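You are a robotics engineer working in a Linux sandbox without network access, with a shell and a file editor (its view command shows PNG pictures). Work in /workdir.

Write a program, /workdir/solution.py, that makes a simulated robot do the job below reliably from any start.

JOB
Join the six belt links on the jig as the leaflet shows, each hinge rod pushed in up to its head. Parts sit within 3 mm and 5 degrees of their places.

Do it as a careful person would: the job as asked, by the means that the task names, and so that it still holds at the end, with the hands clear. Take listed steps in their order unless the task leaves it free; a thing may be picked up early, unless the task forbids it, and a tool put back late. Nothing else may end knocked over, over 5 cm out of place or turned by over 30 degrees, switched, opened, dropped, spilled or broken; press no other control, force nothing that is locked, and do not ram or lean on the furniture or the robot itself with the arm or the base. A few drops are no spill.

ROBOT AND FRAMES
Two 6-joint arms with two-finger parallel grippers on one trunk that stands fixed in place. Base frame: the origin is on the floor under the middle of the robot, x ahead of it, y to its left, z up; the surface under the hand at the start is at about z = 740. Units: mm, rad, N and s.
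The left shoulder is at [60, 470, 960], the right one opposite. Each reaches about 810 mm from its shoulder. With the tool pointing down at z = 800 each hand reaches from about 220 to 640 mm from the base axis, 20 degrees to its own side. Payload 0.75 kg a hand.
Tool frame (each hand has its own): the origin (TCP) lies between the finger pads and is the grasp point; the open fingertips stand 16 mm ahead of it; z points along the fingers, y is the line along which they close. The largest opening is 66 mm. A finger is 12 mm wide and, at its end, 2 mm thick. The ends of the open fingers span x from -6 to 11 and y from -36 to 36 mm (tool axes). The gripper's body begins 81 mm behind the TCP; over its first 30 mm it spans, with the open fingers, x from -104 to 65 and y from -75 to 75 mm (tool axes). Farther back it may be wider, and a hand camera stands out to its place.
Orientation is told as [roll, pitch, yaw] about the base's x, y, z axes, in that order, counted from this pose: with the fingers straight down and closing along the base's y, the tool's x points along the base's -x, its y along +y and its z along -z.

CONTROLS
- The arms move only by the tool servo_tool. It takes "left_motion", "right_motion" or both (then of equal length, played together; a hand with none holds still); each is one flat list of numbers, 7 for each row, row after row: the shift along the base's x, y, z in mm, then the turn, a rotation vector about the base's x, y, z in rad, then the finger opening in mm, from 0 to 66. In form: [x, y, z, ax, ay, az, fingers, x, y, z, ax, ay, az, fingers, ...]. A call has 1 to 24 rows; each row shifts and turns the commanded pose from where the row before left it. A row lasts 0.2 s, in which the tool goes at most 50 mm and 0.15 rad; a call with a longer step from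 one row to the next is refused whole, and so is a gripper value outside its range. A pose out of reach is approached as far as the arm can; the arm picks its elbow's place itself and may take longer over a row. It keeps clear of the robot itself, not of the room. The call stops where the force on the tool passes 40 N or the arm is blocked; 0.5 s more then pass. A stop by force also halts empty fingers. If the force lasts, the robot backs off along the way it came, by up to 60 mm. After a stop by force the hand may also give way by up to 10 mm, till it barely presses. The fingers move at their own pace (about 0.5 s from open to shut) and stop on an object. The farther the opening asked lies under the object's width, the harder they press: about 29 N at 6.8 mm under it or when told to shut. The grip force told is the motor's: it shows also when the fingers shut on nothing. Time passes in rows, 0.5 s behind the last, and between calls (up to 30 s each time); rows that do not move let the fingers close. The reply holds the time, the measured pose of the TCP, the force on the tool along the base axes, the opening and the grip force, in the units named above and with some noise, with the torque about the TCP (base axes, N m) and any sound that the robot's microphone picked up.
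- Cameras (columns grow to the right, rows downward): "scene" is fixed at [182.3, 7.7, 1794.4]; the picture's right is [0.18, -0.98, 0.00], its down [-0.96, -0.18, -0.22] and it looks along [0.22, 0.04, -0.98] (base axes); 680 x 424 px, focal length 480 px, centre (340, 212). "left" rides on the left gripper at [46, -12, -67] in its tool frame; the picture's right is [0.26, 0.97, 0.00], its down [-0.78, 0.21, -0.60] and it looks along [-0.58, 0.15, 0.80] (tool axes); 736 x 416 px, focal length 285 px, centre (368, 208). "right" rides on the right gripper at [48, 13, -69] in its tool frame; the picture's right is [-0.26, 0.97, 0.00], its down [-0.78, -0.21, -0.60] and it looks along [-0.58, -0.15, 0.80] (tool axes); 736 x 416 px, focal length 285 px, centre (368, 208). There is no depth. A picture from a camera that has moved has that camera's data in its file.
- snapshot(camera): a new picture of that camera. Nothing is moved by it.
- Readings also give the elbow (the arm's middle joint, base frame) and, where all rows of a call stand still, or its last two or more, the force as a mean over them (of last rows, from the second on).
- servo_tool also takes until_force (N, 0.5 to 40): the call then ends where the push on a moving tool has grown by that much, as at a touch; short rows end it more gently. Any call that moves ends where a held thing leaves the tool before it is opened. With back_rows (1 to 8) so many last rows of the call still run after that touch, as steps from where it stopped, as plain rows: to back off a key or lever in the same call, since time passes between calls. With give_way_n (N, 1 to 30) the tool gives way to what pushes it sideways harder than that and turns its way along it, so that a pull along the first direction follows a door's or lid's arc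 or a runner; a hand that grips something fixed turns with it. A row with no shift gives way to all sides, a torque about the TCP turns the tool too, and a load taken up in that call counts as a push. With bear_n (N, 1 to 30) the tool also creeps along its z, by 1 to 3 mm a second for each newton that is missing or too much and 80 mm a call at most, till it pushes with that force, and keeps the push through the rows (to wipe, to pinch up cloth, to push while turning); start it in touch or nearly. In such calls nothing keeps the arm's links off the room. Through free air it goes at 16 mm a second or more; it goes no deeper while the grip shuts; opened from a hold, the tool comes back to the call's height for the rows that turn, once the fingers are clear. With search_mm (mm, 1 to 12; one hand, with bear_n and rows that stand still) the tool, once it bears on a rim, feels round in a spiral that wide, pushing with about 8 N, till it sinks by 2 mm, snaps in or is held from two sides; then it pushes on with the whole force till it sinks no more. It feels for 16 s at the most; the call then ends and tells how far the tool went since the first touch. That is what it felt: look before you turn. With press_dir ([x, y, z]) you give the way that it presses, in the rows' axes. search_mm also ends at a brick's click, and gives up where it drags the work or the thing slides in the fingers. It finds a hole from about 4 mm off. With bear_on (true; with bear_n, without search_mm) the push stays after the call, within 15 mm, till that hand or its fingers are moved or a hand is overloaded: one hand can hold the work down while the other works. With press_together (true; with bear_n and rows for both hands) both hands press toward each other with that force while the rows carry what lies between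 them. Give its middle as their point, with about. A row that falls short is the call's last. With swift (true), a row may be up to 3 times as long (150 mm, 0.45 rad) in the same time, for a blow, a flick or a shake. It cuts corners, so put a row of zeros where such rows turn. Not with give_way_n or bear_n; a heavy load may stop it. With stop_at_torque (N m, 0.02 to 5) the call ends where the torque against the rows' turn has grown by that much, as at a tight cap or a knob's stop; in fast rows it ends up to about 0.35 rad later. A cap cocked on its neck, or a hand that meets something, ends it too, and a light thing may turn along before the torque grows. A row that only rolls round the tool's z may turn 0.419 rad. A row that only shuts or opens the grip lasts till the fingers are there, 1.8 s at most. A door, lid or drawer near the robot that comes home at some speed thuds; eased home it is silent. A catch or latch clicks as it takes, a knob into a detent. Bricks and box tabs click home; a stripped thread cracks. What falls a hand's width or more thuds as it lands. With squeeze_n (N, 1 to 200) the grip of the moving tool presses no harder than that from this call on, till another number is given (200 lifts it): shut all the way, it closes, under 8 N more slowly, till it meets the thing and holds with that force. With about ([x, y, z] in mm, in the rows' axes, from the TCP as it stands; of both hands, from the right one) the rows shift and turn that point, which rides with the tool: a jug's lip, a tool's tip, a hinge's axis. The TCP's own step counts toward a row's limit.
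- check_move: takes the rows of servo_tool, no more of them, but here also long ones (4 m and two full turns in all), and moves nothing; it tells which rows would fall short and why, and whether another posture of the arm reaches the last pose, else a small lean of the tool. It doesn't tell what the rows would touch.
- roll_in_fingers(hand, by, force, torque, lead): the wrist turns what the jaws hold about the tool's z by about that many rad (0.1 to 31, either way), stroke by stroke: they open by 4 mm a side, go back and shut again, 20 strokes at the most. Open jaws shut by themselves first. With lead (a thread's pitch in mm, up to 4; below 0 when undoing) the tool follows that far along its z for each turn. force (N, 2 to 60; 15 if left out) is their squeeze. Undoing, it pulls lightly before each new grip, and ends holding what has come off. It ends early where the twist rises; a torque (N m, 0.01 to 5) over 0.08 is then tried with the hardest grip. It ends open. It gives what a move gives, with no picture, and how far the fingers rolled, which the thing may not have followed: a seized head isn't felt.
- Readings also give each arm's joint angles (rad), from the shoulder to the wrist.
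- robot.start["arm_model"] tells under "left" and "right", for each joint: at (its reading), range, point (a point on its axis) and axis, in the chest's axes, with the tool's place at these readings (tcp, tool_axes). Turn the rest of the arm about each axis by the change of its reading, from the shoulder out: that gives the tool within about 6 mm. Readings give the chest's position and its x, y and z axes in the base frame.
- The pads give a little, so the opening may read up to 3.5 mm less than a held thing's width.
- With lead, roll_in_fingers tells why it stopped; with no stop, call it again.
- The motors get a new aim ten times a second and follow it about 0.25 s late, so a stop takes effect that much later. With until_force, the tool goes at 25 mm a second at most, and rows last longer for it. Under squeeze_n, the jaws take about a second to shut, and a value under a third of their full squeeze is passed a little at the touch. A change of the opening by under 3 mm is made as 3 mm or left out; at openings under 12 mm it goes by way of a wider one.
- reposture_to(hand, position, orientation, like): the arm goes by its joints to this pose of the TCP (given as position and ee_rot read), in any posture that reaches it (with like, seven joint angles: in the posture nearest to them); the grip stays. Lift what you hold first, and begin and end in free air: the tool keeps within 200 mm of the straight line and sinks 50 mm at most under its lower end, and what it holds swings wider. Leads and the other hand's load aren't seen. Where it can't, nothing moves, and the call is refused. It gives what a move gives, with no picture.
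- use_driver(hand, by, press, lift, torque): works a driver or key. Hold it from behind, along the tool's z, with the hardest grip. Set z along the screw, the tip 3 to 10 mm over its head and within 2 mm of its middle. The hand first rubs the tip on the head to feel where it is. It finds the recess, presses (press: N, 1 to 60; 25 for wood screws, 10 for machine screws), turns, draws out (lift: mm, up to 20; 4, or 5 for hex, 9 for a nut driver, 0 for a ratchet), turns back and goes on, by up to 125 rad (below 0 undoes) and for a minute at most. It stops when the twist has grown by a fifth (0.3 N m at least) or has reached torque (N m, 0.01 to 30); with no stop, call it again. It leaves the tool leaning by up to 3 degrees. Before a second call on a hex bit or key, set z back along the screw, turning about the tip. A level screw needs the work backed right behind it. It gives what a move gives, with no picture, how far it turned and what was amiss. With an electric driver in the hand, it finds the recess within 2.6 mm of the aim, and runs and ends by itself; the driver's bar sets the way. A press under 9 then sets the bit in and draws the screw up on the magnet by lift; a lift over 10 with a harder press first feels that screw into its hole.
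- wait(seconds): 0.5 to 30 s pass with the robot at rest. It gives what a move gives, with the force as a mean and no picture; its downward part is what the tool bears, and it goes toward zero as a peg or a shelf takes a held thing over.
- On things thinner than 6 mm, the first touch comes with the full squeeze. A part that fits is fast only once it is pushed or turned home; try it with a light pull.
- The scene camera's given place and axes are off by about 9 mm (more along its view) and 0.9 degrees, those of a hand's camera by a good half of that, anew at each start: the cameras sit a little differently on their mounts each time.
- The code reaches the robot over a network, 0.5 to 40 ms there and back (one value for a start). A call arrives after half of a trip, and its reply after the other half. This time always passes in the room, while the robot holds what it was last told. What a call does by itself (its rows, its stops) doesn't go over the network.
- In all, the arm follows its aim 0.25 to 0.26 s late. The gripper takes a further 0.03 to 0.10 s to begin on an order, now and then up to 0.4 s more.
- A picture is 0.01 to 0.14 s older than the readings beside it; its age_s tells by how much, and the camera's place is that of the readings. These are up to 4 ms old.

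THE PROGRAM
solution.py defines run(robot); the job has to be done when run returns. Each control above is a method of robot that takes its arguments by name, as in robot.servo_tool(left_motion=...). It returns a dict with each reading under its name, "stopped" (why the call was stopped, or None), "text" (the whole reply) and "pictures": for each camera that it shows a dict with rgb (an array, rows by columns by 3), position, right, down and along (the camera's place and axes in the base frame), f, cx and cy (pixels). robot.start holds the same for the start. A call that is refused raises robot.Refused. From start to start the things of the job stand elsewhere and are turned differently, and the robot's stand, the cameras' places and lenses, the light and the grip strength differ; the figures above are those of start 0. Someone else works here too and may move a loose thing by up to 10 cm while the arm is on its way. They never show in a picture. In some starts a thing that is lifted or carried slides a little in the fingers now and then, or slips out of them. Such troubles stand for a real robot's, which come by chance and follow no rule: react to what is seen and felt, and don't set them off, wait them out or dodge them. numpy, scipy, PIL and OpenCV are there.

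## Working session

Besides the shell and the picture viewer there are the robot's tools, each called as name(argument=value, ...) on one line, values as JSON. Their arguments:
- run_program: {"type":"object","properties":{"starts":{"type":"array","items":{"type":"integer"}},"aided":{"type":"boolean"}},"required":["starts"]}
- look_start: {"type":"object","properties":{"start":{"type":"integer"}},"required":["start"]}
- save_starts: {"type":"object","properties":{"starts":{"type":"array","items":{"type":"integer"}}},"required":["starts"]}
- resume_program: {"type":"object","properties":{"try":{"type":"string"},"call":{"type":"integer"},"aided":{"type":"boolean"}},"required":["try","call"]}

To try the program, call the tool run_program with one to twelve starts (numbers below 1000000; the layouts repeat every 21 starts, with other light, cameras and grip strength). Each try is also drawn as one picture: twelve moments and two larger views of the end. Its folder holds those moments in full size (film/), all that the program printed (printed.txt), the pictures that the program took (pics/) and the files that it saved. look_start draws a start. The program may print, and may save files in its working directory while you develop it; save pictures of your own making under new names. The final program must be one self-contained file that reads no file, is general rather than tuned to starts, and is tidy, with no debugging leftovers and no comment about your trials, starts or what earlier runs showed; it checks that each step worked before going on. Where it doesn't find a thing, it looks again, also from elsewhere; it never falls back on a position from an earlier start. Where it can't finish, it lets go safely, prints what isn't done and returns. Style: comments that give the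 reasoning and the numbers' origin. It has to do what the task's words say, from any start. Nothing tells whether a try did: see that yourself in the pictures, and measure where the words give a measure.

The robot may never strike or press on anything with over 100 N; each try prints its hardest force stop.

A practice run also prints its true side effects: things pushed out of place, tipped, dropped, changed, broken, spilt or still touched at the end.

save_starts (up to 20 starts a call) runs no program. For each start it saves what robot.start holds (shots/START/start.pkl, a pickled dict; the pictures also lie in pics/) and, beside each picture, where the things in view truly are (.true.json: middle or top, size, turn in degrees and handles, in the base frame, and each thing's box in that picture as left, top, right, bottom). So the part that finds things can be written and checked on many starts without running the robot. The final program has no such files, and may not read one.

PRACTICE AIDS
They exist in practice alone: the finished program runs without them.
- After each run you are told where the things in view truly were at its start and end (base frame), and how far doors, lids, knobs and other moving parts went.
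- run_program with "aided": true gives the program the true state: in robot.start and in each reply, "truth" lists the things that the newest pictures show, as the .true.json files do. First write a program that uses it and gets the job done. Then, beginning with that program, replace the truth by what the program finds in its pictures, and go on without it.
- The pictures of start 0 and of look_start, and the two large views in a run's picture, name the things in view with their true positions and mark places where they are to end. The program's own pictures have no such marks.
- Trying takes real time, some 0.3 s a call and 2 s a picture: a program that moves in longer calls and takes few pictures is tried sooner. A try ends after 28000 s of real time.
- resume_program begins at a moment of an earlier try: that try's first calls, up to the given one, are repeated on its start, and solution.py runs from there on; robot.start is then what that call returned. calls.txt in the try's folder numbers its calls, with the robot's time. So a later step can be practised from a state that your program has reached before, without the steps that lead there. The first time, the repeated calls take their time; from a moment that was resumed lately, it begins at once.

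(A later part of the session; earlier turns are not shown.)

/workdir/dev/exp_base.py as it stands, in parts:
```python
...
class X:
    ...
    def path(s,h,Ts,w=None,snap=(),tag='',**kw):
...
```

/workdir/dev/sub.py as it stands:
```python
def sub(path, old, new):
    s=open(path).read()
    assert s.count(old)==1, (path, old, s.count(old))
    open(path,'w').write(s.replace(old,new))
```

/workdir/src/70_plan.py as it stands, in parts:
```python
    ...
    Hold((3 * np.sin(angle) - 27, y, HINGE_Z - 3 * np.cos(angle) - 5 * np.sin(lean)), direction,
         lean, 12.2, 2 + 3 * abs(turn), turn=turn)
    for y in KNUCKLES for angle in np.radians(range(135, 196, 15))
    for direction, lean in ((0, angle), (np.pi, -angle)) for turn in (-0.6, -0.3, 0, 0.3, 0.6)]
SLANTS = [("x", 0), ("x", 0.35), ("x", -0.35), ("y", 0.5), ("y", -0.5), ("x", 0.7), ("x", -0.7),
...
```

```bash
cd /workdir && python - <<'E'
import sys
sys.path.insert(0,'dev')
from sub import sub
sub('src/70_plan.py','''         lean, 12.2, 2 + 3 * abs(turn), turn=turn)
    for y in KNUCKLES for angle in np.radians(range(135, 196, 15))
    for direction, lean in ((0, angle), (np.pi, -angle)) for turn in (-0.6, -0.3, 0, 0.3, 0.6)]''',
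'''         lean, 12.2, 2)
    for y in KNUCKLES for angle in np.radians(range(135, 196, 15))
    for direction, lean in ((0, angle), (np.pi, -angle))]''')
E
dev/build.sh final; wc -l solution.py; awk 'length>100' solution.py | head; cat src/00_header.py src/10_base.py src/20_shapes.py
```

```text
built
2457 solution.py
"""Sets six belt links on their jig and joins them with five hinge rods.

The scene camera gives a rough map of the table before every move. All fine work is done by the
hands' cameras: measured shapes of the jig, the links and the rods are fitted to the edges in
their pictures, which also shows by how much the arms' readings are off.

A link is taken by its rib, measured in the fingers, lowered onto its teeth and looked at again.
A rod is taken by its head, lined up with its hinge under both hands' cameras, pushed in, and
seen to be home. A part that no arm can take all the way goes by a free spot on the table.
When a step fails, the hands are emptied, lost parts are looked for, a link that has fallen over is
set upright, and the move is planned anew.

Poses are 4 x 4 matrices; lengths are in mm and angles in rad.
"""
import itertools

import cv2
import numpy as np
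from scipy.optimize import least_squares
from scipy.spatial import ConvexHull
from scipy.spatial.transform import Rotation

HANDS = ("left", "right")
UP = np.array([0.0, 0.0, 1.0])
TABLE = 740.0                   # height of the work surface, from the task


class Mishap(Exception):
    """A step went wrong; the things have to be looked at anew."""


# ---------------------------------------------------------------- poses

def rot(axis, angle):
    c, s = np.cos(angle), np.sin(angle)
    i, j = {"x": (1, 2), "y": (2, 0), "z": (0, 1)}[axis]
    R = np.eye(3)
    R[i, i], R[i, j], R[j, i], R[j, j] = c, -s, s, c
    return R


def pose(p=(0, 0, 0), R=None):
    T = np.eye(4)
    T[:3, 3] = p
    if R is not None:
        T[:3, :3] = R
    return T


def inv(T):
    return pose(-T[:3, :3].T @ T[:3, 3], T[:3, :3].T)


def apply(T, points):
    return np.asarray(points, float) @ T[:3, :3].T + T[:3, 3]


def twist(x):
    """The pose of a shift x[:3] and a rotation vector x[3:]."""
    return pose(x[:3], Rotation.from_rotvec(x[3:]).as_matrix())


def step(A, B):
    """Shift and rotation vector, both in the outer frame, that lead from pose A to B."""
    turn = Rotation.from_matrix(B[:3, :3] @ A[:3, :3].T).as_rotvec()
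    return np.r_[B[:3, 3] - A[:3, 3], turn]


def offset(A, B):
    """Pose B as a shift and a rotation vector in the axes of A."""
    return step(np.eye(4), inv(A) @ B)


def shifted(T, by):
    return pose(by) @ T


def nudged(T, by):
    """The pose after a step as step() gives it."""
    return pose(T[:3, 3] + by[:3], Rotation.from_rotvec(by[3:]).as_matrix() @ T[:3, :3])


def between(A, B, count):
    """So many poses on the straight way from A to B, the last of them B."""
    return [nudged(A, step(A, B) * k / count) for k in range(1, count + 1)]


def wrap(angle):
    return (angle + np.pi) % (2 * np.pi) - np.pi


def norm(v):
    return float(np.linalg.norm(v))


def heading(T):
    """Direction of a part's long (y) axis over the table."""
    return np.arctan2(T[1, 1], T[0, 1])


def flat(x, y, z, direction):
    """A level pose whose y axis points in this direction."""
    return pose((x, y, z), rot("z", direction - np.pi / 2))


# ---------------------------------------------------------------- shapes

def box(x, y, z):
    """The corners of a box with these ranges."""
    return np.array(list(itertools.product(x, y, z)), float)


def convex(corners):
    """A solid as its faces' planes, and the middle and radius of a ball around it."""
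    corners = np.array(corners, float)
    planes = np.unique(ConvexHull(corners).equations.round(6), axis=0)
    middle = corners.mean(0)
    return planes, middle, np.linalg.norm(corners - middle, axis=1).max()


def wire(corners, gap):
    """Points along the twelve edges of a solid whose corners are listed like a box's."""
    pairs = [(corners[i], corners[i + bit]) for i in range(8) for bit in (1, 2, 4) if not i & bit]
    points = [np.linspace(a, b, int(norm(b - a) / gap) + 2) for a, b in pairs]
    return np.unique(np.concatenate(points).round(3), axis=0)


class Shape:
    """A part as the cameras see it: points on its edges, and solids that hide things."""

    def __init__(self, colour=None, middle=(0, 0, 0)):
        self.colour, self.middle = colour, middle
        self.edges = np.zeros((0, 4, 3))    # point, tangent, normals of the two faces
        self.rounds = []                    # cones along y, whose outline depends on the view
        self.solids = []
        self.bulk = []                      # a few coarser solids, to keep clear of
        self.skin = np.zeros((0, 3))        # points on these, for when the part is carried

    def solid(self, corners):
        self.solids.append(convex(corners))

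    def keep_off(self, x, y, z):
        self.bulk.append(convex(box(x, y, z)))
        self.skin = np.r_[self.skin, wire(box(x, y, z), 10)]

    def line(self, a, b, n1, n2, gap=2.5):
        a, b = np.array(a, float), np.array(b, float)
        count = max(1, round(norm(b - a) / gap))
        rows = [(a + (b - a) * (k + 0.5) / count, (b - a) / norm(b - a), n1, n2)
                for k in range(count)]
        self.edges = np.concatenate([self.edges, rows])

    def block(self, x, y, low, z0, z1, top=None, foot=True, gap=2.5):
        """An upright block of half sizes low, tapering to the half sizes top."""
        top = top or low
        signs = ((-1, -1), (1, -1), (1, 1), (-1, 1))
        lo = np.array([(x + a * low[0], y + b * low[1], z0) for a, b in signs], float)
        hi = np.array([(x + a * top[0], y + b * top[1], z1) for a, b in signs], float)
        sides = np.cross(np.roll(lo, -1, 0) - lo, hi - lo)
        for i in range(4):
            self.line(hi[i - 1], hi[i], sides[i - 1], (0, 0, 1), gap)
            self.line(lo[i], hi[i], sides[i - 1], sides[i], gap)
            if foot:
                self.line(lo[i - 1], lo[i], sides[i - 1], (0, 0, -1), gap)
        self.solid(np.r_[lo, hi])

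    def ring(self, x, y, z, radius, face, bore=False):
        """A circle round the y direction on an end face that looks along face * y."""
        rows = []
        for a in (np.arange(14) + 0.5) * 2 * np.pi / 14:
            out, end = np.array([np.cos(a), 0, np.sin(a)]), (0, face, 0)
            rows.append(((x, y, z) + radius * out, (-out[2], 0, out[0]), end, end if bore else out))
        self.edges = np.concatenate([self.edges, rows])

    def cone(self, x, z, y0, y1, r0, r1):
        self.rounds.append((x, z, y0, y1, r0, r1))
        self.solid([(x + r * np.cos(a), y, z + r * np.sin(a))
                    for y, r in ((y0, r0), (y1, r1)) for a in np.arange(10) * np.pi / 5])

    def outline(self, eye):
        """Points and tangents of the edges that face an eye (given in the part's frame)."""
        front = (np.einsum("nkj,nj->nk", self.edges[:, 2:], eye - self.edges[:, 0]) > 0).any(1)
        points, tangents = [self.edges[front, 0]], [self.edges[front, 1]]
        for x, z, y0, y1, r0, r1 in self.rounds:
            slope = (r1 - r0) / (y1 - y0)
            cosine = (r0 + slope * (eye[1] - y0)) / max(np.hypot(eye[0] - x, eye[2] - z), 1e-6)
            if abs(cosine) >= 1:
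                continue
            y = np.arange(y0 + 1, y1, 2.0)
            r = r0 + slope * (y - y0)
            for side in (-1, 1):
                a = np.arctan2(eye[2] - z, eye[0] - x) + side * np.arccos(cosine)
                points.append(np.c_[x + r * np.cos(a), y, z + r * np.sin(a)])
                tangents.append(np.tile((slope * np.cos(a), 1, slope * np.sin(a)), (len(y), 1)))
        return np.concatenate(points), np.concatenate(tangents)

    def hides(self, eye, points):
        """Which points lie behind this part for the eye (all in the part's frame)."""
        behind = np.zeros(len(points), bool)
        rays = points - eye
        units = rays / np.linalg.norm(rays, axis=1)[:, None]
        for planes, middle, radius in self.solids:
            to = middle - eye
            near = np.flatnonzero(~behind & (to @ to - (units @ to) ** 2 < radius ** 2))
            if len(near):
                # The solid is taken 0.2 mm small, so that it doesn't hide its own edges.
                rate = rays[near] @ planes[:, :3].T
                cut = -(planes[:, :3] @ eye + planes[:, 3] + 0.2) / np.where(rate == 0, 1e-9, rate)
                enters = np.where(rate < 0, cut, 0).max(1)
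                behind[near] = enters < np.minimum(np.where(rate >= 0, cut, 1).min(1), 1)
        return behind


class Thing:
    """A shape at a pose; it unpacks like the pairs that Fit and clearance take."""

    def __init__(self, shape, T, askew=False):
        self.shape, self.T = shape, T
        self.askew = askew                  # it lies tilted, or on top of something

    def __iter__(self):
        return iter((self.shape, self.T))

    @property
    def middle(self):
        return apply(self.T, self.shape.middle)

    def is_at(self, other, within=None):
        """Whether this may be the other part; two rods can lie much closer than two links."""
        within = within or (20 if self.shape is ROD else 30)
        return self.shape is other.shape and norm((self.middle - other.middle)[:2]) < within


# All sizes of parts were measured by fitting these shapes to close pictures of them.
# Links and jig: x runs along the belt, y along the hinges away from the robot, z up.
PITCH = 50.0                    # from hinge to hinge
HINGE_Z = 7.0                   # hinge axis over a link's underside
BODY_Z = 14.0                   # a link's body; its rib stands on it
HALF_WIDTH = 42.0               # from a link's middle to its end faces
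KNUCKLES = (35.4, 7.1, -21.2)   # where they are along the hinge on the side toward -x
RIB_TOP = {"blue": 29.0, "yellow": 29.0, "white": 50.0}
JIG_Z = TABLE + 45.0            # top of the jig's plate
TOOTH_Z = 9.0
HEAD, HEAD_RADIUS, SHAFT = 18.0, 5.5, 83.0
ROD_Z = TABLE + 29.0            # axis of a rod that lies in the rest
# The leaflet, from left to right: its steps 2 to 4 set these down, step 5 adds the rods.
BELT = ("blue", "white", "blue", "yellow", "white", "blue")


def link_shape(colour):
    """Three knuckles a side, staggered so that the link is the same after half a turn."""
    s = Shape(colour, (0, 0, HINGE_Z))
    s.block(0, 0, (16.9, HALF_WIDTH), 0, BODY_Z)
    s.block(0, 0, (2.2, 40), BODY_Z, RIB_TOP[colour])
    for side, y in itertools.product((-1, 1), KNUCKLES):
        x, y = side * PITCH / 2, -side * y
        s.cone(x, HINGE_Z, y - 6.1, y + 6.1, 7.1, 7.1)
        s.solid(box((side * 16, x), (y - 6.1, y + 6.1), (0.7, 13.3)))
        for face in (-1, 1):
            s.ring(x, y + 6.1 * face, HINGE_Z, 7.1, face)
            s.ring(x, y + 6.1 * face, HINGE_Z, 3.9, face, bore=True)
            s.line((side * 17, y + 6.1 * face, 13.3), (side * 22, y + 6.1 * face, 13.3),
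                   (0, 0, 1), (0, face, 0))
    s.keep_off((-32, 32), (-HALF_WIDTH, HALF_WIDTH), (0, BODY_Z))
    s.keep_off((-2.2, 2.2), (-40, 40), (BODY_Z, RIB_TOP[colour]))
    return s


def jig_shape():
    """A plate on two legs, with a pair of tapered teeth for each link."""
    s = Shape()
    s.block(0, 0, (164, 39), -11.8, 0, gap=3)
    for k, y in itertools.product(range(6), (-26, 26)):
        s.block((k - 2.5) * PITCH, y, (5.6, 6.6), 0, 5, gap=4)
        s.block((k - 2.5) * PITCH, y, (5.6, 6.6), 5, TOOTH_Z, (3.6, 4.6), foot=False, gap=4)
    for x in (-140, 140):
        s.solid(box((x - 12, x + 12), (-20, 20), (-45, -12)))
        s.keep_off((x - 12, x + 12), (-20, 20), (-45, -12))
        s.keep_off((x, x * 1.22), (-12, 12), (-45, -38))        # the leg's foot
    s.keep_off((-164, 164), (-39, 39), (-12, 0))
    s.keep_off((-131, 131), (-32, 32), (0, TOOTH_Z))
    return s


def rod_shape():
    """Its origin is at the head's shoulder, and y runs to the point."""
    s = Shape("orange", (0, (SHAFT - HEAD) / 2, 0))
    s.cone(0, 0, -HEAD + 0.4, 0, 5.4, 5.4)
    s.cone(0, 0, 0, SHAFT - 6.5, 2.75, 2.75)
    s.cone(0, 0, SHAFT - 6.5, SHAFT, 2.75, 1.1)
    s.ring(0, -HEAD + 0.4, 0, 5.3, -1)
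    s.ring(0, 0, 0, 5.3, 1)
    s.ring(0, SHAFT, 0, 1.1, 1)
    s.keep_off((-HEAD_RADIUS, HEAD_RADIUS), (-HEAD, 0), (-HEAD_RADIUS, HEAD_RADIUS))
    s.keep_off((-2.7, 2.7), (0, SHAFT), (-2.7, 2.7))
    return s


END_FOR_END = pose((0, SHAFT - HEAD, 0), rot("z", np.pi))


def lying(x, y, direction):
    """A rod on the table: it rests on its head's shoulder and on the end of its shaft."""
    return flat(x, y, TABLE + HEAD_RADIUS, direction) @ pose(R=rot("x", -2.75 / 76.5))


def leaflet_shape():
    """An A3 sheet that leans back on a prop; the origin is the middle of its lower edge."""
    s = Shape()
    corners = [(-210, 0, 1), (210, 0, 1), (210, 140, 263), (-210, 140, 263)]
    for k in range(4):
        s.line(corners[k - 1], corners[k], (0, -1, 0.5), (0, -1, 0.5), 8)
    for x in (-210, 210):
        s.line((x, 0, 1), (x, 193, 1), (x, 0, 0), (x, 0, 0), 8)
    s.solid(corners + [(-210, 193, 0), (210, 193, 0)])
    s.bulk = s.solids
    return s


def rest_shape():
    """The rods' rest, as an obstacle only: two rails on a board."""
    s = Shape()
    s.keep_off((-100, 100), (-32, -20), (0, 31))
    s.keep_off((-100, 100), (20, 32), (0, 31))
    s.keep_off((-100, 100), (-40, 40), (0, 12))
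    return s


# A finger in the tool frame, with y counted outward from half the opening: a wedge, and the
# round root behind it. Triangulated from the hand cameras' pictures at two openings.
FINGER_TIP = np.array([4.7, 0.0, 16.0])
FINGER_WEDGE = np.array([(9.6, 0, 16), (-0.3, 0, 16), (9.6, 1.7, 16), (-0.3, 1.7, 16),
                         (19.3, 5.7, -35.5), (-19.1, 5.2, -35.5),
                         (19.7, 24.8, -35.5), (-19.1, 24.8, -35.5)])
FINGER_ROOT = np.array([(x, y, z) for x, z in ((19, -35), (26, -43), (27, -52), (21, -59),
                                               (11, -81), (-30, -81), (-19, -35))
                        for y in (-0.11 * (z - 16), 28)])


def finger_shape(side, grow=0.0):
    """The finger on this side of the tool's y; grow widens it as a thing that hides others."""
    s = Shape()
    for corners in (FINGER_WEDGE, FINGER_ROOT):
        spread = [c + grow * np.array(d) for c in corners
                  for d in itertools.product((-1, 1), repeat=3)]
        s.solid(np.array(spread) * (1, side, 1))
    w = FINGER_WEDGE * (1, side, 1)
    front, back, inner, outer = (1, 0, 0.18), (-1, 0, 0.2), (0, -side, -0.1), (0, side, 0.45)
    s.line(w[0], w[1], inner, inner, 1.0)
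    s.line(w[1], w[5], inner, back, 1.5)
    s.line(w[0], w[4], inner, front, 1.5)
    s.line(w[2], w[6], outer, front, 1.5)
    s.bulk = s.solids
    return s


LINKS = {colour: link_shape(colour) for colour in RIB_TOP}
JIG, ROD, LEAFLET, REST = jig_shape(), rod_shape(), leaflet_shape(), rest_shape()
PARTS = [*LINKS.values(), ROD]
FINGERS = {side: finger_shape(side) for side in (-1, 1)}
FINGER_SHADES = {side: finger_shape(side, grow=1.2) for side in (-1, 1)}


def fingers(tool, width, shapes=FINGER_SHADES):
    return [(shapes[side], tool @ pose((0, side * width / 2, 0))) for side in (-1, 1)]


# The rest of a gripper, as the other hand's camera shows it: the fingers' rail, the motors,
# the box on the far side, and the camera (on its place for either hand).
GRIPPER_BOXES = [box((-24, 24), (-75, 75), (-100, -66)), box((-35, 35), (-35, 35), (-230, -100)),
                 box((-110, -25), (-25, 25), (-137, -92)), box((24, 65), (-24, 24), (-92, -70))]
GRIPPER = Shape()
GRIPPER.solids = GRIPPER.bulk = [convex(corners) for corners in GRIPPER_BOXES]
# The beam that carries the arms, in the base frame: there check_move begins to refuse.
BEAM = Shape()
BEAM.keep_off((0, 168), (-800, 800), (TABLE, 830))
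BODY_SKIN = np.concatenate([wire(corners, 14) for corners in GRIPPER_BOXES])
FINGER_SKIN = np.r_[wire(FINGER_WEDGE, 6), wire(box((-27, 26), (5, 28), (-66, -42)), 12)]


def finger_skin(width):
    finger = FINGER_SKIN + (0, width / 2, 0)
    return np.r_[finger, finger * (1, -1, 1)]


def hidden(eye, points, parts):
    """Which points lie behind any of these parts for the eye."""
    behind = np.zeros(len(points), bool)
    for shape, T in parts:
        behind[~behind] = shape.hides(apply(inv(T), eye), apply(inv(T), points[~behind]))
    return behind


def clearance(points, parts, enough=40.0):
    """How far the points stay from these parts, at least; more than enough isn't told."""
    least = enough
    for shape, T in parts:
        local = (points - T[:3, 3]) @ T[:3, :3]
        for planes, middle, radius in shape.bulk:
            near = local[((local - middle) ** 2).sum(1) < (radius + enough) ** 2]
            if len(near):
                least = min(least, (near @ planes[:, :3].T + planes[:, 3]).max(1).min())
    return least
```

```bash
cd /workdir && cat src/30_view.py src/40_scene.py
```

```text
# ---------------------------------------------------------------- pictures

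# A grid over all of the table that the arms can reach.
CELL = 2.0
PLAN = np.dstack(np.meshgrid(np.arange(100, 950, CELL), np.arange(-800, 800, CELL), indexing="ij"))
# Points in the middle of the table, before the robot; most of them are bare.
TABLE_MIDDLE = box(np.arange(280, 620, 10), np.arange(-420, 420, 10), [TABLE])


class View:
    """A picture, the place of its camera, and what is known to stand in the way."""

    def __init__(self, picture, camera=None, screens=()):
        self.rgb = picture["rgb"].astype(np.float32)
        self.f = picture["f"]
        self.centre = np.array([picture["cx"], picture["cy"]]) - 0.5    # pixel middles
        self.size = np.array(self.rgb.shape[1::-1])
        self.camera = told_camera(picture) if camera is None else camera
        self.screens = list(screens)
        self.smooth = cv2.GaussianBlur(self.rgb, (0, 0), 0.6)
        # Most of a picture is even, so the median slope is the grain; an edge has to top it.
        slope = np.linalg.norm(self.smooth[:, 2:] - self.smooth[:, :-2], axis=2)
        self.faint = max(3.0, 1.2 * float(np.median(slope)))
        self.cache = {}

    def follow(self, motion):
        """Moves the camera, with what rides along with it, to where it has turned out to be."""
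        self.camera = motion @ self.camera
        self.screens = [part if isinstance(part, Thing) else (part[0], motion @ part[1])
                        for part in self.screens]

    def project(self, points):
        """Pixels and depths of points in the world."""
        local = apply(inv(self.camera), points)
        depth = local[..., 2]
        return self.centre + self.f * local[..., :2] / np.maximum(depth, 1)[..., None], depth

    def rays(self):
        """A point on each pixel's line of sight."""
        uv = np.dstack(np.meshgrid(*map(np.arange, self.size))) - self.centre
        return apply(self.camera, np.dstack([uv, np.full(uv.shape[:2], self.f)]))

    def at_height(self, point, z):
        """Where the line of sight through a point meets the height z."""
        eye = self.camera[:3, 3]
        return eye + (point - eye) * (z - eye[2]) / (point[2] - eye[2])

    def inside(self, points, border=3):
        uv, depth = self.project(points)
        return (depth > 15) & ((uv > border) & (uv < self.size - 1 - border)).all(-1)

    def clear(self, points, others=()):
        """Which points are in the picture with nothing in front of them."""
        seen = self.inside(points)
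        seen[seen] = ~hidden(self.camera[:3, 3], points[seen], self.screens + list(others))
        return seen

    def outline(self, parts):
        """The edge points of these (shape, pose) pairs that show, and their tangents."""
        points, tangents = [], []
        for shape, T in parts:
            p, t = shape.outline(apply(inv(T), self.camera[:3, 3]))
            points.append(apply(T, p))
            tangents.append(t @ T[:3, :3].T)
        points, tangents = np.concatenate(points), np.concatenate(tangents)
        seen = self.clear(points, parts)
        return points[seen], tangents[seen]

    def normals(self, points, tangents):
        along = self.project(points + 0.1 * tangents)[0] - self.project(points)[0]
        along /= np.linalg.norm(along, axis=1)[:, None] + 1e-9
        return np.c_[-along[:, 1], along[:, 0]]

    def pixels(self, image, points):
        """What an image of this view has where these points show."""
        u, v = np.clip(self.project(points)[0].round(), 0, self.size - 1).astype(int).T
        return image[v, u]

    def hues(self):
        """Logarithms of red to green, of blue to green and of green, and where there is light.

        They are taken against the bare table's, so that the camera's colour cast drops out.
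        """
        if "hues" not in self.cache:
            logs = np.log(cv2.GaussianBlur(self.rgb, (0, 0), 0.8) + 8)
            red, green, blue = logs.transpose(2, 0, 1)
            hues = np.dstack([red - green, blue - green, green])
            bare = TABLE_MIDDLE[self.clear(TABLE_MIDDLE)]
            table = self.pixels(hues, bare) if len(bare) > 60 else hues.reshape(-1, 3)
            table = table[table[:, 2] >= np.percentile(table[:, 2], 35)]    # no arms or shadows
            self.cache["hues"] = (*(hues - np.median(table, 0)).transpose(2, 0, 1),
                                  logs.max(2) > np.log(36))
        return self.cache["hues"]

    def paint(self, colour):
        """From 0 to 1, how much each pixel looks like this colour of plastic."""
        if colour not in self.cache:
            red, blue, green, lit = self.hues()
            # Measured (red, blue): blue links (-0.1, 0.7), yellow (0.1, -0.6), rods (0.4, -0.3),
            # wood (0.15, -0.25), and white plastic, steel and paper (-0.05, 0.1).
            light = (green + 0.45) / 0.2
            level = np.minimum.reduce({
                "blue": [(blue - 0.35) / 0.2],
                "yellow": [(-blue - 0.33) / 0.15, (0.28 - red) / 0.08],
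                "orange": [(red - 0.24) / 0.12],
                "thin orange": [(red - 0.11) / 0.12],       # a far shaft, blurred into the table
                "wood": [(red - 0.04) / 0.05, (blue + 0.5) / 0.1],
                "white": [(blue - 0.03) / 0.04, (0.33 - blue) / 0.1, light],
                "table": [(0.07 - np.hypot(red, blue)) / 0.02, light]}[colour])
            self.cache[colour] = (np.clip(level, 0, 1) * lit).astype(np.float32)
        return self.cache[colour]

    def share_of(self, colour, points):
        """How much of this colour the picture shows at these points."""
        return self.pixels(self.paint(colour), points).mean()

    def from_above(self, image, z):
        """An image of this view laid out on the grid PLAN at the height z."""
        uv = self.project(np.dstack([PLAN, np.full(PLAN.shape[:2], z)]))[0].astype(np.float32)
        return cv2.remap(image, uv[..., 0], uv[..., 1], cv2.INTER_LINEAR)

    def lure(self, blur, colour):
        """For each of 8 directions, how much of an edge (and of the colour) is near a pixel."""
        if "edges" not in self.cache:
            gx, gy = (cv2.Sobel(self.smooth, -1, *d) / 4 for d in ((1, 0), (0, 1)))
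            xx, xy, yy = (gx * gx).sum(2), (gx * gy).sum(2), (gy * gy).sum(2)
            power = np.sqrt(xx + yy)
            level = power ** 2 / (power ** 2 + (3 * self.faint) ** 2)
            double = np.arctan2(2 * xy, xx - yy)
            maps = np.array([level * np.maximum(np.cos(double - k * np.pi / 4), 0) ** 3
                             for k in range(8)], np.float32)
            self.cache["edges"] = maps - 0.5 * maps.mean(0)     # clutter is no edge
        if (blur, colour) not in self.cache:
            # Blurring thins a line out; the gain gives it back its height.
            maps = np.array([cv2.GaussianBlur(m, (0, 0), blur) for m in self.cache["edges"]])
            maps = np.tanh(maps * (0.6 + 0.6 * blur))
            if colour:
                maps += 0.5 * cv2.GaussianBlur(self.paint(colour), (0, 0), blur)
            self.cache[blur, colour] = maps
        return self.cache[blur, colour]

    def nearest_edges(self, uv, normals, reach):
        """Distance along each normal to the likeliest edge, and that edge's strength."""
        s = np.arange(-reach - 1, reach + 1.01, 0.5)
        profile = 0
        for k in (-1, 0, 1):
            start = uv + k * normals[:, ::-1] * (1, -1)
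            at = (start[:, None] + s[:, None] * normals[:, None]).astype(np.float32)
            profile = profile + cv2.remap(self.smooth, at[..., 0], at[..., 1], cv2.INTER_LINEAR,
                                          borderMode=cv2.BORDER_REPLICATE) / 3
        slope, s = np.linalg.norm(profile[:, 2:] - profile[:, :-2], axis=2), s[1:-1]
        middle = slope[:, 1:-1]
        peaks = (middle >= slope[:, 2:]) & (middle > slope[:, :-2])
        merit = peaks * np.sqrt(middle) * np.exp(-0.5 * (s[1:-1] / (0.6 * reach)) ** 2)
        rows, best = np.arange(len(uv)), merit.argmax(1) + 1
        a, b, c = (slope[rows, best + k] for k in (-1, 0, 1))
        found = merit.max(1) > 0
        fine = np.where(found, 0.25 * (a - c) / np.minimum(a - 2 * b + c, -1e-6), 0)
        return s[best] + fine, b * found


def told_camera(picture):
    axes = np.array([picture["right"], picture["down"], picture["along"]], float).T
    return pose(picture["position"], Rotation.from_matrix(axes).as_matrix())


class Fit:
    """Moves a rigid group of parts till its edges lie on those of one or more pictures.

    The group is expected where parts puts it, give or take sigma (mm and rad, along and
    about the axes of the pose pivot). Afterwards move is the motion found, count the number of
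    the group's edge points that show, and score the share of them that met an edge.
    """

    def __init__(self, views, parts, pivot, sigma, search=0):
        self.views, self.parts, self.pivot = views, parts, pivot
        self.sigma = np.array(sigma, float)
        self.move, self.score, self.count = np.eye(4), 0.0, 0
        seen = self.outlines(np.zeros(6))
        if sum(len(p) for p, _ in seen) < 12:
            return
        starts = [np.zeros(6)] + (self.search(seen, search) if search else [])
        tried = [self.refine(x, seen, (6, 4, 3, 2) if k == 0 else (3, 3, 2))
                 for k, x in enumerate(starts)]
        x = max(tried, key=lambda t: t[1] - 0.004 * norm(t[0] / self.sigma) ** 2)[0]
        seen = self.outlines(x)
        self.count = sum(len(p) for p, _ in seen)
        if self.count >= 12:
            x, self.score = self.refine(x, seen, (2, 2, 1.5))
            self.move = self.motion(x)

    @property
    def support(self):
        """For choosing between fits of which more or less shows: the more edges met, the better."""
        return self.count * (self.score - 0.5)

    def motion(self, x):
        return self.pivot @ twist(x) @ inv(self.pivot)

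    def outlines(self, x):
        """What shows of the group when moved by x, given in its expected place."""
        M = self.motion(x)
        seen = [view.outline([(s, M @ T) for s, T in self.parts]) for view in self.views]
        return [(apply(inv(M), p), t @ M[:3, :3]) for p, t in seen]

    def slopes(self, view, points, x):
        """Pixels of the points, and how they change with each element of x."""
        uv = view.project(apply(self.motion(x), points))[0]
        steps = np.diag([1e-2] * 3 + [1e-4] * 3)
        return uv, np.stack([(view.project(apply(self.motion(x + d), points))[0] - uv) / d.sum()
                             for d in steps], axis=2)

    def refine(self, x, seen, reaches):
        prior = np.diag(self.sigma ** -2.0)
        for reach in reaches:
            rows, gaps, strengths, plays = [], [], [], []
            M = self.motion(x)
            for view, (points, tangents) in zip(self.views, seen):
                if len(points):
                    uv, J = self.slopes(view, points, x)
                    normals = view.normals(apply(M, points), tangents @ M[:3, :3].T)
                    gap, strength = view.nearest_edges(uv, normals, reach)
                    rows.append(np.einsum("ni,nij->nj", normals, J))
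                    gaps.append(gap)
                    strengths.append(strength / view.faint)
                    # An edge is found to 0.6 pixels, and the shapes are right to 0.2 mm.
                    plays.append(np.hypot(0.6, 0.2 * view.f / view.project(apply(M, points))[1]))
            J, gap, strength, play = map(np.concatenate, (rows, gaps, strengths, plays))
            trust = np.clip((strength - 0.5) / 3, 0, 1)
            dx = np.zeros(6)
            for _ in range(5):      # least squares that give way to outliers
                weight = trust / (1 + ((gap - J @ dx) / (0.25 * reach)) ** 2)
                normal = (J.T * weight) @ J + prior
                dx = np.linalg.solve(normal, (J.T * weight) @ gap - prior @ x)
            x = x + dx
        met = np.clip(strength / 2, 0, 1) * np.exp(-0.5 * ((gap - J @ dx) / play) ** 2)
        return x, float(met.mean())

    def judge(self, view, points, tangents):
        """A function that rates many poses at once on a blurred map of a picture's edges."""
        normals = view.normals(points, tangents)
        turn = np.round(np.arctan2(normals[:, 1], normals[:, 0]) * 8 / np.pi).astype(int) % 8
        local = apply(inv(self.pivot), points).astype(np.float32)
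        to_camera = inv(view.camera) @ self.pivot
        colours = {shape.colour for shape, _ in self.parts}
        colour = colours.pop() if len(colours) == 1 else None

        def merit(X, blur):
            R = to_camera[:3, :3] @ Rotation.from_rotvec(X[:, 3:]).as_matrix()
            c = R.astype(np.float32) @ local.T
            c += apply(to_camera, X[:, :3]).astype(np.float32)[:, :, None]
            scale = np.float32(view.f) / np.maximum(c[:, 2], 1)
            u, v = ((c[:, k] * scale + np.float32(view.centre[k] + 0.5)).astype(np.int32)
                    for k in (0, 1))
            within = (u >= 0) & (u < view.size[0]) & (v >= 0) & (v < view.size[1])
            hits = view.lure(blur, colour)[turn, v * within, u * within]
            return np.where(within, hits, 0.15).sum(1)

        return merit, np.einsum("ni,nij->nj", normals, self.slopes(view, points, np.zeros(6))[1])

    def search(self, seen, rounds):
        """Starts for refine: random poses, bred on ever sharper maps of the pictures."""
        rng, judges = np.random.default_rng(0), []
        for view, (points, tangents) in zip(self.views, seen):
            some = rng.permutation(len(points))[:220]
            judges += [self.judge(view, points[some], tangents[some])] if len(some) else []
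        J = np.concatenate([slopes for _, slopes in judges])

        def merit(X, blur):
            return (sum(judge(X, blur) for judge, _ in judges) / len(J)
                    - 0.004 * ((X / self.sigma) ** 2).sum(1))

        starts = []
        for _ in range(rounds):
            X = rng.normal(size=(2000, 6)) * self.sigma
            for blur in (5.0, 5.0, 2.5, 2.5, 2.5, 1.2, 1.2):
                best = X[np.argsort(-merit(X, blur))[:50]]
                # Offspring differ by about the blur in the picture, whichever way they move.
                spread = np.linalg.inv(J.T @ J / len(J) * 4 / blur ** 2
                                       + np.diag(4 / self.sigma ** 2))
                noise = rng.normal(size=(750, 6)) @ np.linalg.cholesky(spread).T
                X = np.r_[best, np.repeat(best, 15, 0) + noise]
            starts.append(X[np.argmax(merit(X, 1.2))])
        return starts


# ---------------------------------------------------------------- the table from above

NEAR = 380.0        # farther from a hand's camera, a rod's shaft is under four pixels wide


def footprint(shape):
    """A part as level rectangles about its middle: x, y, z and two half sizes each."""
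    if shape is ROD:
        return [(0, -41.5, 0, 5.5, 9), (0, 8, 0, 2.75, 41)]
    body = [(0, 0, 17, 42)] + [(s * 24, s * y, 8, 6) for s in (-1, 1) for y in (-35, -7, 21)]
    return ([(x, y, z, a, b) for x, y, a, b in body for z in (-3, 5)]
            + [(0, 0, z, 2.5, 40) for z in np.arange(RIB_TOP[shape.colour] - HINGE_Z, 7, -3)])


def matches(view, colour, z, rectangles, directions, where, apart=0, border=8, known=None):
    """Places (score, x, y, direction) of a coloured outline on these cells, the best first."""
    plan = view.from_above(view.paint(colour), z)
    if known is not None:       # what is behind known things may or may not have the colour
        plan = np.where(view.from_above(known, z), 0.3, plan).astype(np.float32)
    # What stands higher shows farther from the camera, by so much in the picture's middle.
    slant = view.camera[:2, 2] / max(-view.camera[2, 2], 0.5)
    half = int(max(np.hypot(abs(x) + a, abs(y) + b) + abs(h) * norm(slant) + border
                   for x, y, h, a, b in rectangles) / CELL)
    cells = np.dstack(np.mgrid[-half:half + 1, -half:half + 1]) * CELL
    scores = []
    for direction in directions:
        R = rot("z", direction - np.pi / 2)[:2, :2]
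        outside = np.min([(np.abs((cells - h * slant) @ R - (x, y)) - (a, b)).max(2)
                          for x, y, h, a, b in rectangles], axis=0)
        core = np.clip(0.5 - outside / CELL, 0, 1)
        rim = (outside > CELL / 2) & (outside < border)
        scores.append(cv2.filter2D(plan, -1, core / core.sum() - rim / rim.sum()))
    best, which = np.where(where, np.max(scores, axis=0), -1), np.argmax(scores, axis=0)
    while True:
        at = np.unravel_index(best.argmax(), best.shape)
        yield best[at], *PLAN[at], directions[which[at]]
        cv2.circle(best, (int(at[1]), int(at[0])), int(apart / CELL), -1, cv2.FILLED)


def settle(view, shape, T, sigma=(4, 4, 1e-3, 1e-6, 1e-6, 0.08), search=0):
    """A level part's pose, made exact on the picture's edges, and the fit."""
    fit = Fit([view], [(shape, T)], T, sigma, search)
    return fit.move @ T, fit


def covered(view, parts):
    """The picture's pixels that these parts fill, a little widened."""
    mask = np.zeros(view.rgb.shape[:2], np.uint8)
    for shape, T in parts:
        uv, depth = view.project(apply(T, shape.edges[:, 0] if len(shape.edges) else shape.skin))
        if (depth > 15).any():
            cv2.fillConvexPoly(mask, cv2.convexHull(uv[depth > 15].round().astype(np.int32)), 1)
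    return cv2.dilate(mask, np.ones((3, 3)))


def cell_of(points):
    """The index into PLAN of points over the table."""
    cell = (np.asarray(points)[..., :2] - PLAN[0, 0]) / CELL
    return tuple(np.clip(cell, 0, np.array(PLAN.shape[:2]) - 1).astype(int).T)


def find_table(view):
    """For each cell of PLAN, how far it lies inside the table's edges."""
    bare = (view.from_above(view.paint("table"), TABLE) > 0.5).astype(np.uint8)
    labels = cv2.connectedComponents(cv2.morphologyEx(bare, cv2.MORPH_OPEN, np.ones((7, 7))))[1]
    # Things on the table may cut it into patches; all of some size in its middle belong to it.
    patches = np.flatnonzero(np.bincount(labels[cell_of(TABLE_MIDDLE)]) > 0.05 * len(TABLE_MIDDLE))
    top = (np.isin(labels, patches) & (labels > 0)).astype(np.uint8)
    if top.any():
        cv2.fillConvexPoly(top, cv2.convexHull(cv2.findNonZero(top)), 1)
    return cv2.distanceTransform(np.pad(top, 1), cv2.DIST_L2, 5)[1:-1, 1:-1] * CELL


def find_jig(view, table):
    """The jig's front faces the robot, so only turns of up to 15 degrees are tried."""
    rough = matches(view, "white", JIG_Z, [(0, 0, 0, 164, 39)], np.radians(np.arange(-15, 16, 3)),
                    table > 60, 100)
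    # The jig scores over 0.6 on its colour and its edges, the leaflet about 0.5 on both.
    best = (1.1, None)
    for score, x, y, a in itertools.islice(rough, 3):
        T, fit = settle(view, JIG, flat(x, y, JIG_Z, a), (6, 6, 1e-3, 1e-6, 1e-6, 0.03), 1)
        best = (score + fit.score, T) if score + fit.score > best[0] else best
    return best[1]


def find_leaflet(view, jig):
    """Its lower edge is where a long band of paper begins behind the jig."""
    paper = np.maximum(view.paint("white"), view.paint("blue")) * (1 - covered(view, [(JIG, jig)]))
    plan = view.from_above(paper.astype(np.float32), TABLE)
    plan[PLAN[..., 0] < jig[0, 3]] = 0
    best = (0.4, None)
    cells = np.dstack(np.mgrid[-130:131, -130:131]) * CELL
    for direction in np.radians(np.arange(-30, 31, 3)):
        x, y = np.moveaxis(cells @ rot("z", direction - np.pi / 2)[:2, :2], 2, 0)
        core = (np.abs(x) < 210) & (y > 0) & (y < 24)
        front = (np.abs(x) < 210) & (y < 0) & (y > -24)
        ends = (np.abs(x) > 216) & (np.abs(x) < 250) & (y > 0) & (y < 24)
        score = cv2.filter2D(plan, -1, core / core.sum() - front / front.sum()
                             - 0.3 * ends / ends.sum())
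        if score.max() > best[0]:
            at = np.unravel_index(score.argmax(), score.shape)
            best = (score[at], flat(*PLAN[at], TABLE, direction))
    if best[1] is None:
        return None
    return settle(view, LEAFLET, best[1], (15, 6, 1e-3, 1e-6, 1e-6, 0.03), 2)[0]


def find_rest(view, table):
    """The wooden rest, or None."""
    rough = matches(view, "wood", TABLE + 15, [(0, 0, h, 100, 40) for h in (-10, 10)],
                    np.radians(np.arange(0, 180, 4)), table > 0, border=20)
    score, x, y, a = next(rough)
    return flat(x, y, TABLE, a) if score > 0.35 else None


def find_links(view, shape, table, known):
    """Links of one colour that stand on the table, the likeliest first."""
    rough = matches(view, shape.colour, TABLE + HINGE_Z, footprint(shape),
                    np.radians(np.arange(0, 180, 7.5)), table > 0, 55, known=known)
    fits = [settle(view, shape, flat(x, y, TABLE, a)) + (score,)
            for score, x, y, a in itertools.islice(rough, 7) if score > 0.3]
    # Real links score 0.6 to 0.9 on their edges, streaks on the floor under 0.4.
    fits.sort(key=lambda f: -f[1].score - f[2])
    return [T for T, fit, _ in fits if fit.score > 0.47]


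def find_rods(view, colour, z, directions, where, known):
    """Rods that lie level at this height, the likeliest first."""
    # Each rod also matches when shifted along itself, so many more places are taken than five.
    rough = itertools.islice(matches(view, colour, z, footprint(ROD), directions, where, 12,
                                     known=known), 50)
    rods = []
    # A blurred rod matches nearly as well end for end; in doubt its head is toward the robot.
    for score, x, y, a in sorted(rough, key=lambda m: -m[0] - 0.02 * np.cos(m[3])):
        again = any((np.abs(apply(inv(T), (x, y, z)) - ROD.middle)[:2] < (12, 70)).all()
                    for T in rods)
        if score > 0.35 and not again:
            T = flat(x, y, z, a) @ inv(pose(ROD.middle))
            T, fit = settle(view, ROD, T, (2, 4, 1e-3, 1e-6, 1e-6, 0.04))
            if score + fit.score > 1:
                rods.append(T)
    return rods


def colour_spots(view, shape, table, known):
    """Level poses at which a part's colour shows, whether or not its edges fit there."""
    rough = matches(view, shape.colour, TABLE + 15, footprint(shape),
                    np.radians(np.arange(0, 360 if shape is ROD else 180, 7.5)), table > 0, 60,
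                    known=known)
    return [flat(x, y, TABLE + 15, a)
            for score, x, y, a in itertools.islice(rough, 3) if score > 0.3]


def over_jig(jig, point):
    return (np.abs(apply(inv(jig), point)[:2]) < (180, 55)).all()


def tumbled(view, shape, spots, jig):
    """Poses in which a part may have come to rest at these spots, the likelier first."""
    # An overturned link rests on its rib and a row of knuckles; others lean or stand on end.
    tilts = ([("x", 0), ("x", 0.45), ("x", -0.45)] if shape is ROD else
             [("x", 0), ("y", 2.2 if shape.colour == "white" else 2.6), ("x", 0.7), ("y", 0.7),
              ("x", 1.45), ("y", 1.5), ("x", 2.3)])
    turns = sorted(np.arange(12) * np.pi / 6, key=lambda turn: abs(np.sin(turn)))
    for tilt, turn, spot in itertools.product(tilts, turns, spots):
        R = rot("z", turn) @ spot[:3, :3] @ rot(*tilt)
        height = -((shape.skin - shape.middle) @ R[2]).min()
        low, high = (view.at_height(spot[:3, 3], z + height) for z in (TABLE, JIG_Z + 15))
        if view.clear(low[None])[0]:
            yield pose(low, R) @ inv(pose(shape.middle))
        if over_jig(jig, high):
            yield pose(high, R) @ inv(pose(shape.middle))


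def showing(views, thing):
    """The share of a part's outline that nothing else hides."""
    whole = 0
    for view in views:
        eye = apply(inv(thing.T), view.camera[:3, 3])
        whole += np.sum(~thing.shape.hides(eye, thing.shape.outline(eye)[0]))
    return sum(len(view.outline([thing])[0]) for view in views) / whole


def find_stray(views, shape, starts, alike, doubt=15):
    """The part that best fits close pictures near one of these poses, however it lies.

    It is none of the parts alike. The result is a list, which is empty if there is no such part.
    """
    view, rod = views[0], shape is ROD
    spine = [(0, y, 0) for y in range(-15, 75, 5)] if rod else box((-9, 9), (-15, 15), (2, 12))
    # A rod that is known would fit again, tilted and nearer or farther; so its colour is hidden.
    paint = view.paint(shape.colour) * (1 - covered(view, alike if rod else []))
    sigma = np.array((1, 1, 1, 0.014, 1e-7 if rod else 0.014, 0.011))
    best = (0, [])
    for T in starts:
        for size, least in ((doubt, 0.42), (4, 0.56)):
            fit = Fit(views, [(shape, T)], T @ pose(shape.middle), size * sigma, search=2)
            T = fit.move @ T
            if fit.score < least:
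                break
        else:
            T = flat(*T[:3, 3], heading(T)) @ pose(R=rot("x", np.arcsin(T[2, 1]))) if rod else T
            thing = Thing(shape, T)
            # It has to show from near and in its colour, and it can't be sunk into the table.
            if (norm(thing.middle - view.camera[:3, 3]) < NEAR
                    and view.pixels(paint, apply(T, spine)).mean() > 0.4
                    and apply(T, shape.skin)[:, 2].min() > TABLE - 12
                    and not any(thing.is_at(other, 12) for other in alike)):
                merit = (fit.score - least) * (showing(views, thing) - (0.65 if rod else 0.4))
                best = max(best, (merit / (0.35 if rod else 0.6), [thing]), key=lambda b: b[0])
        if best[0] > 0.13:
            break
    return best[1]
```

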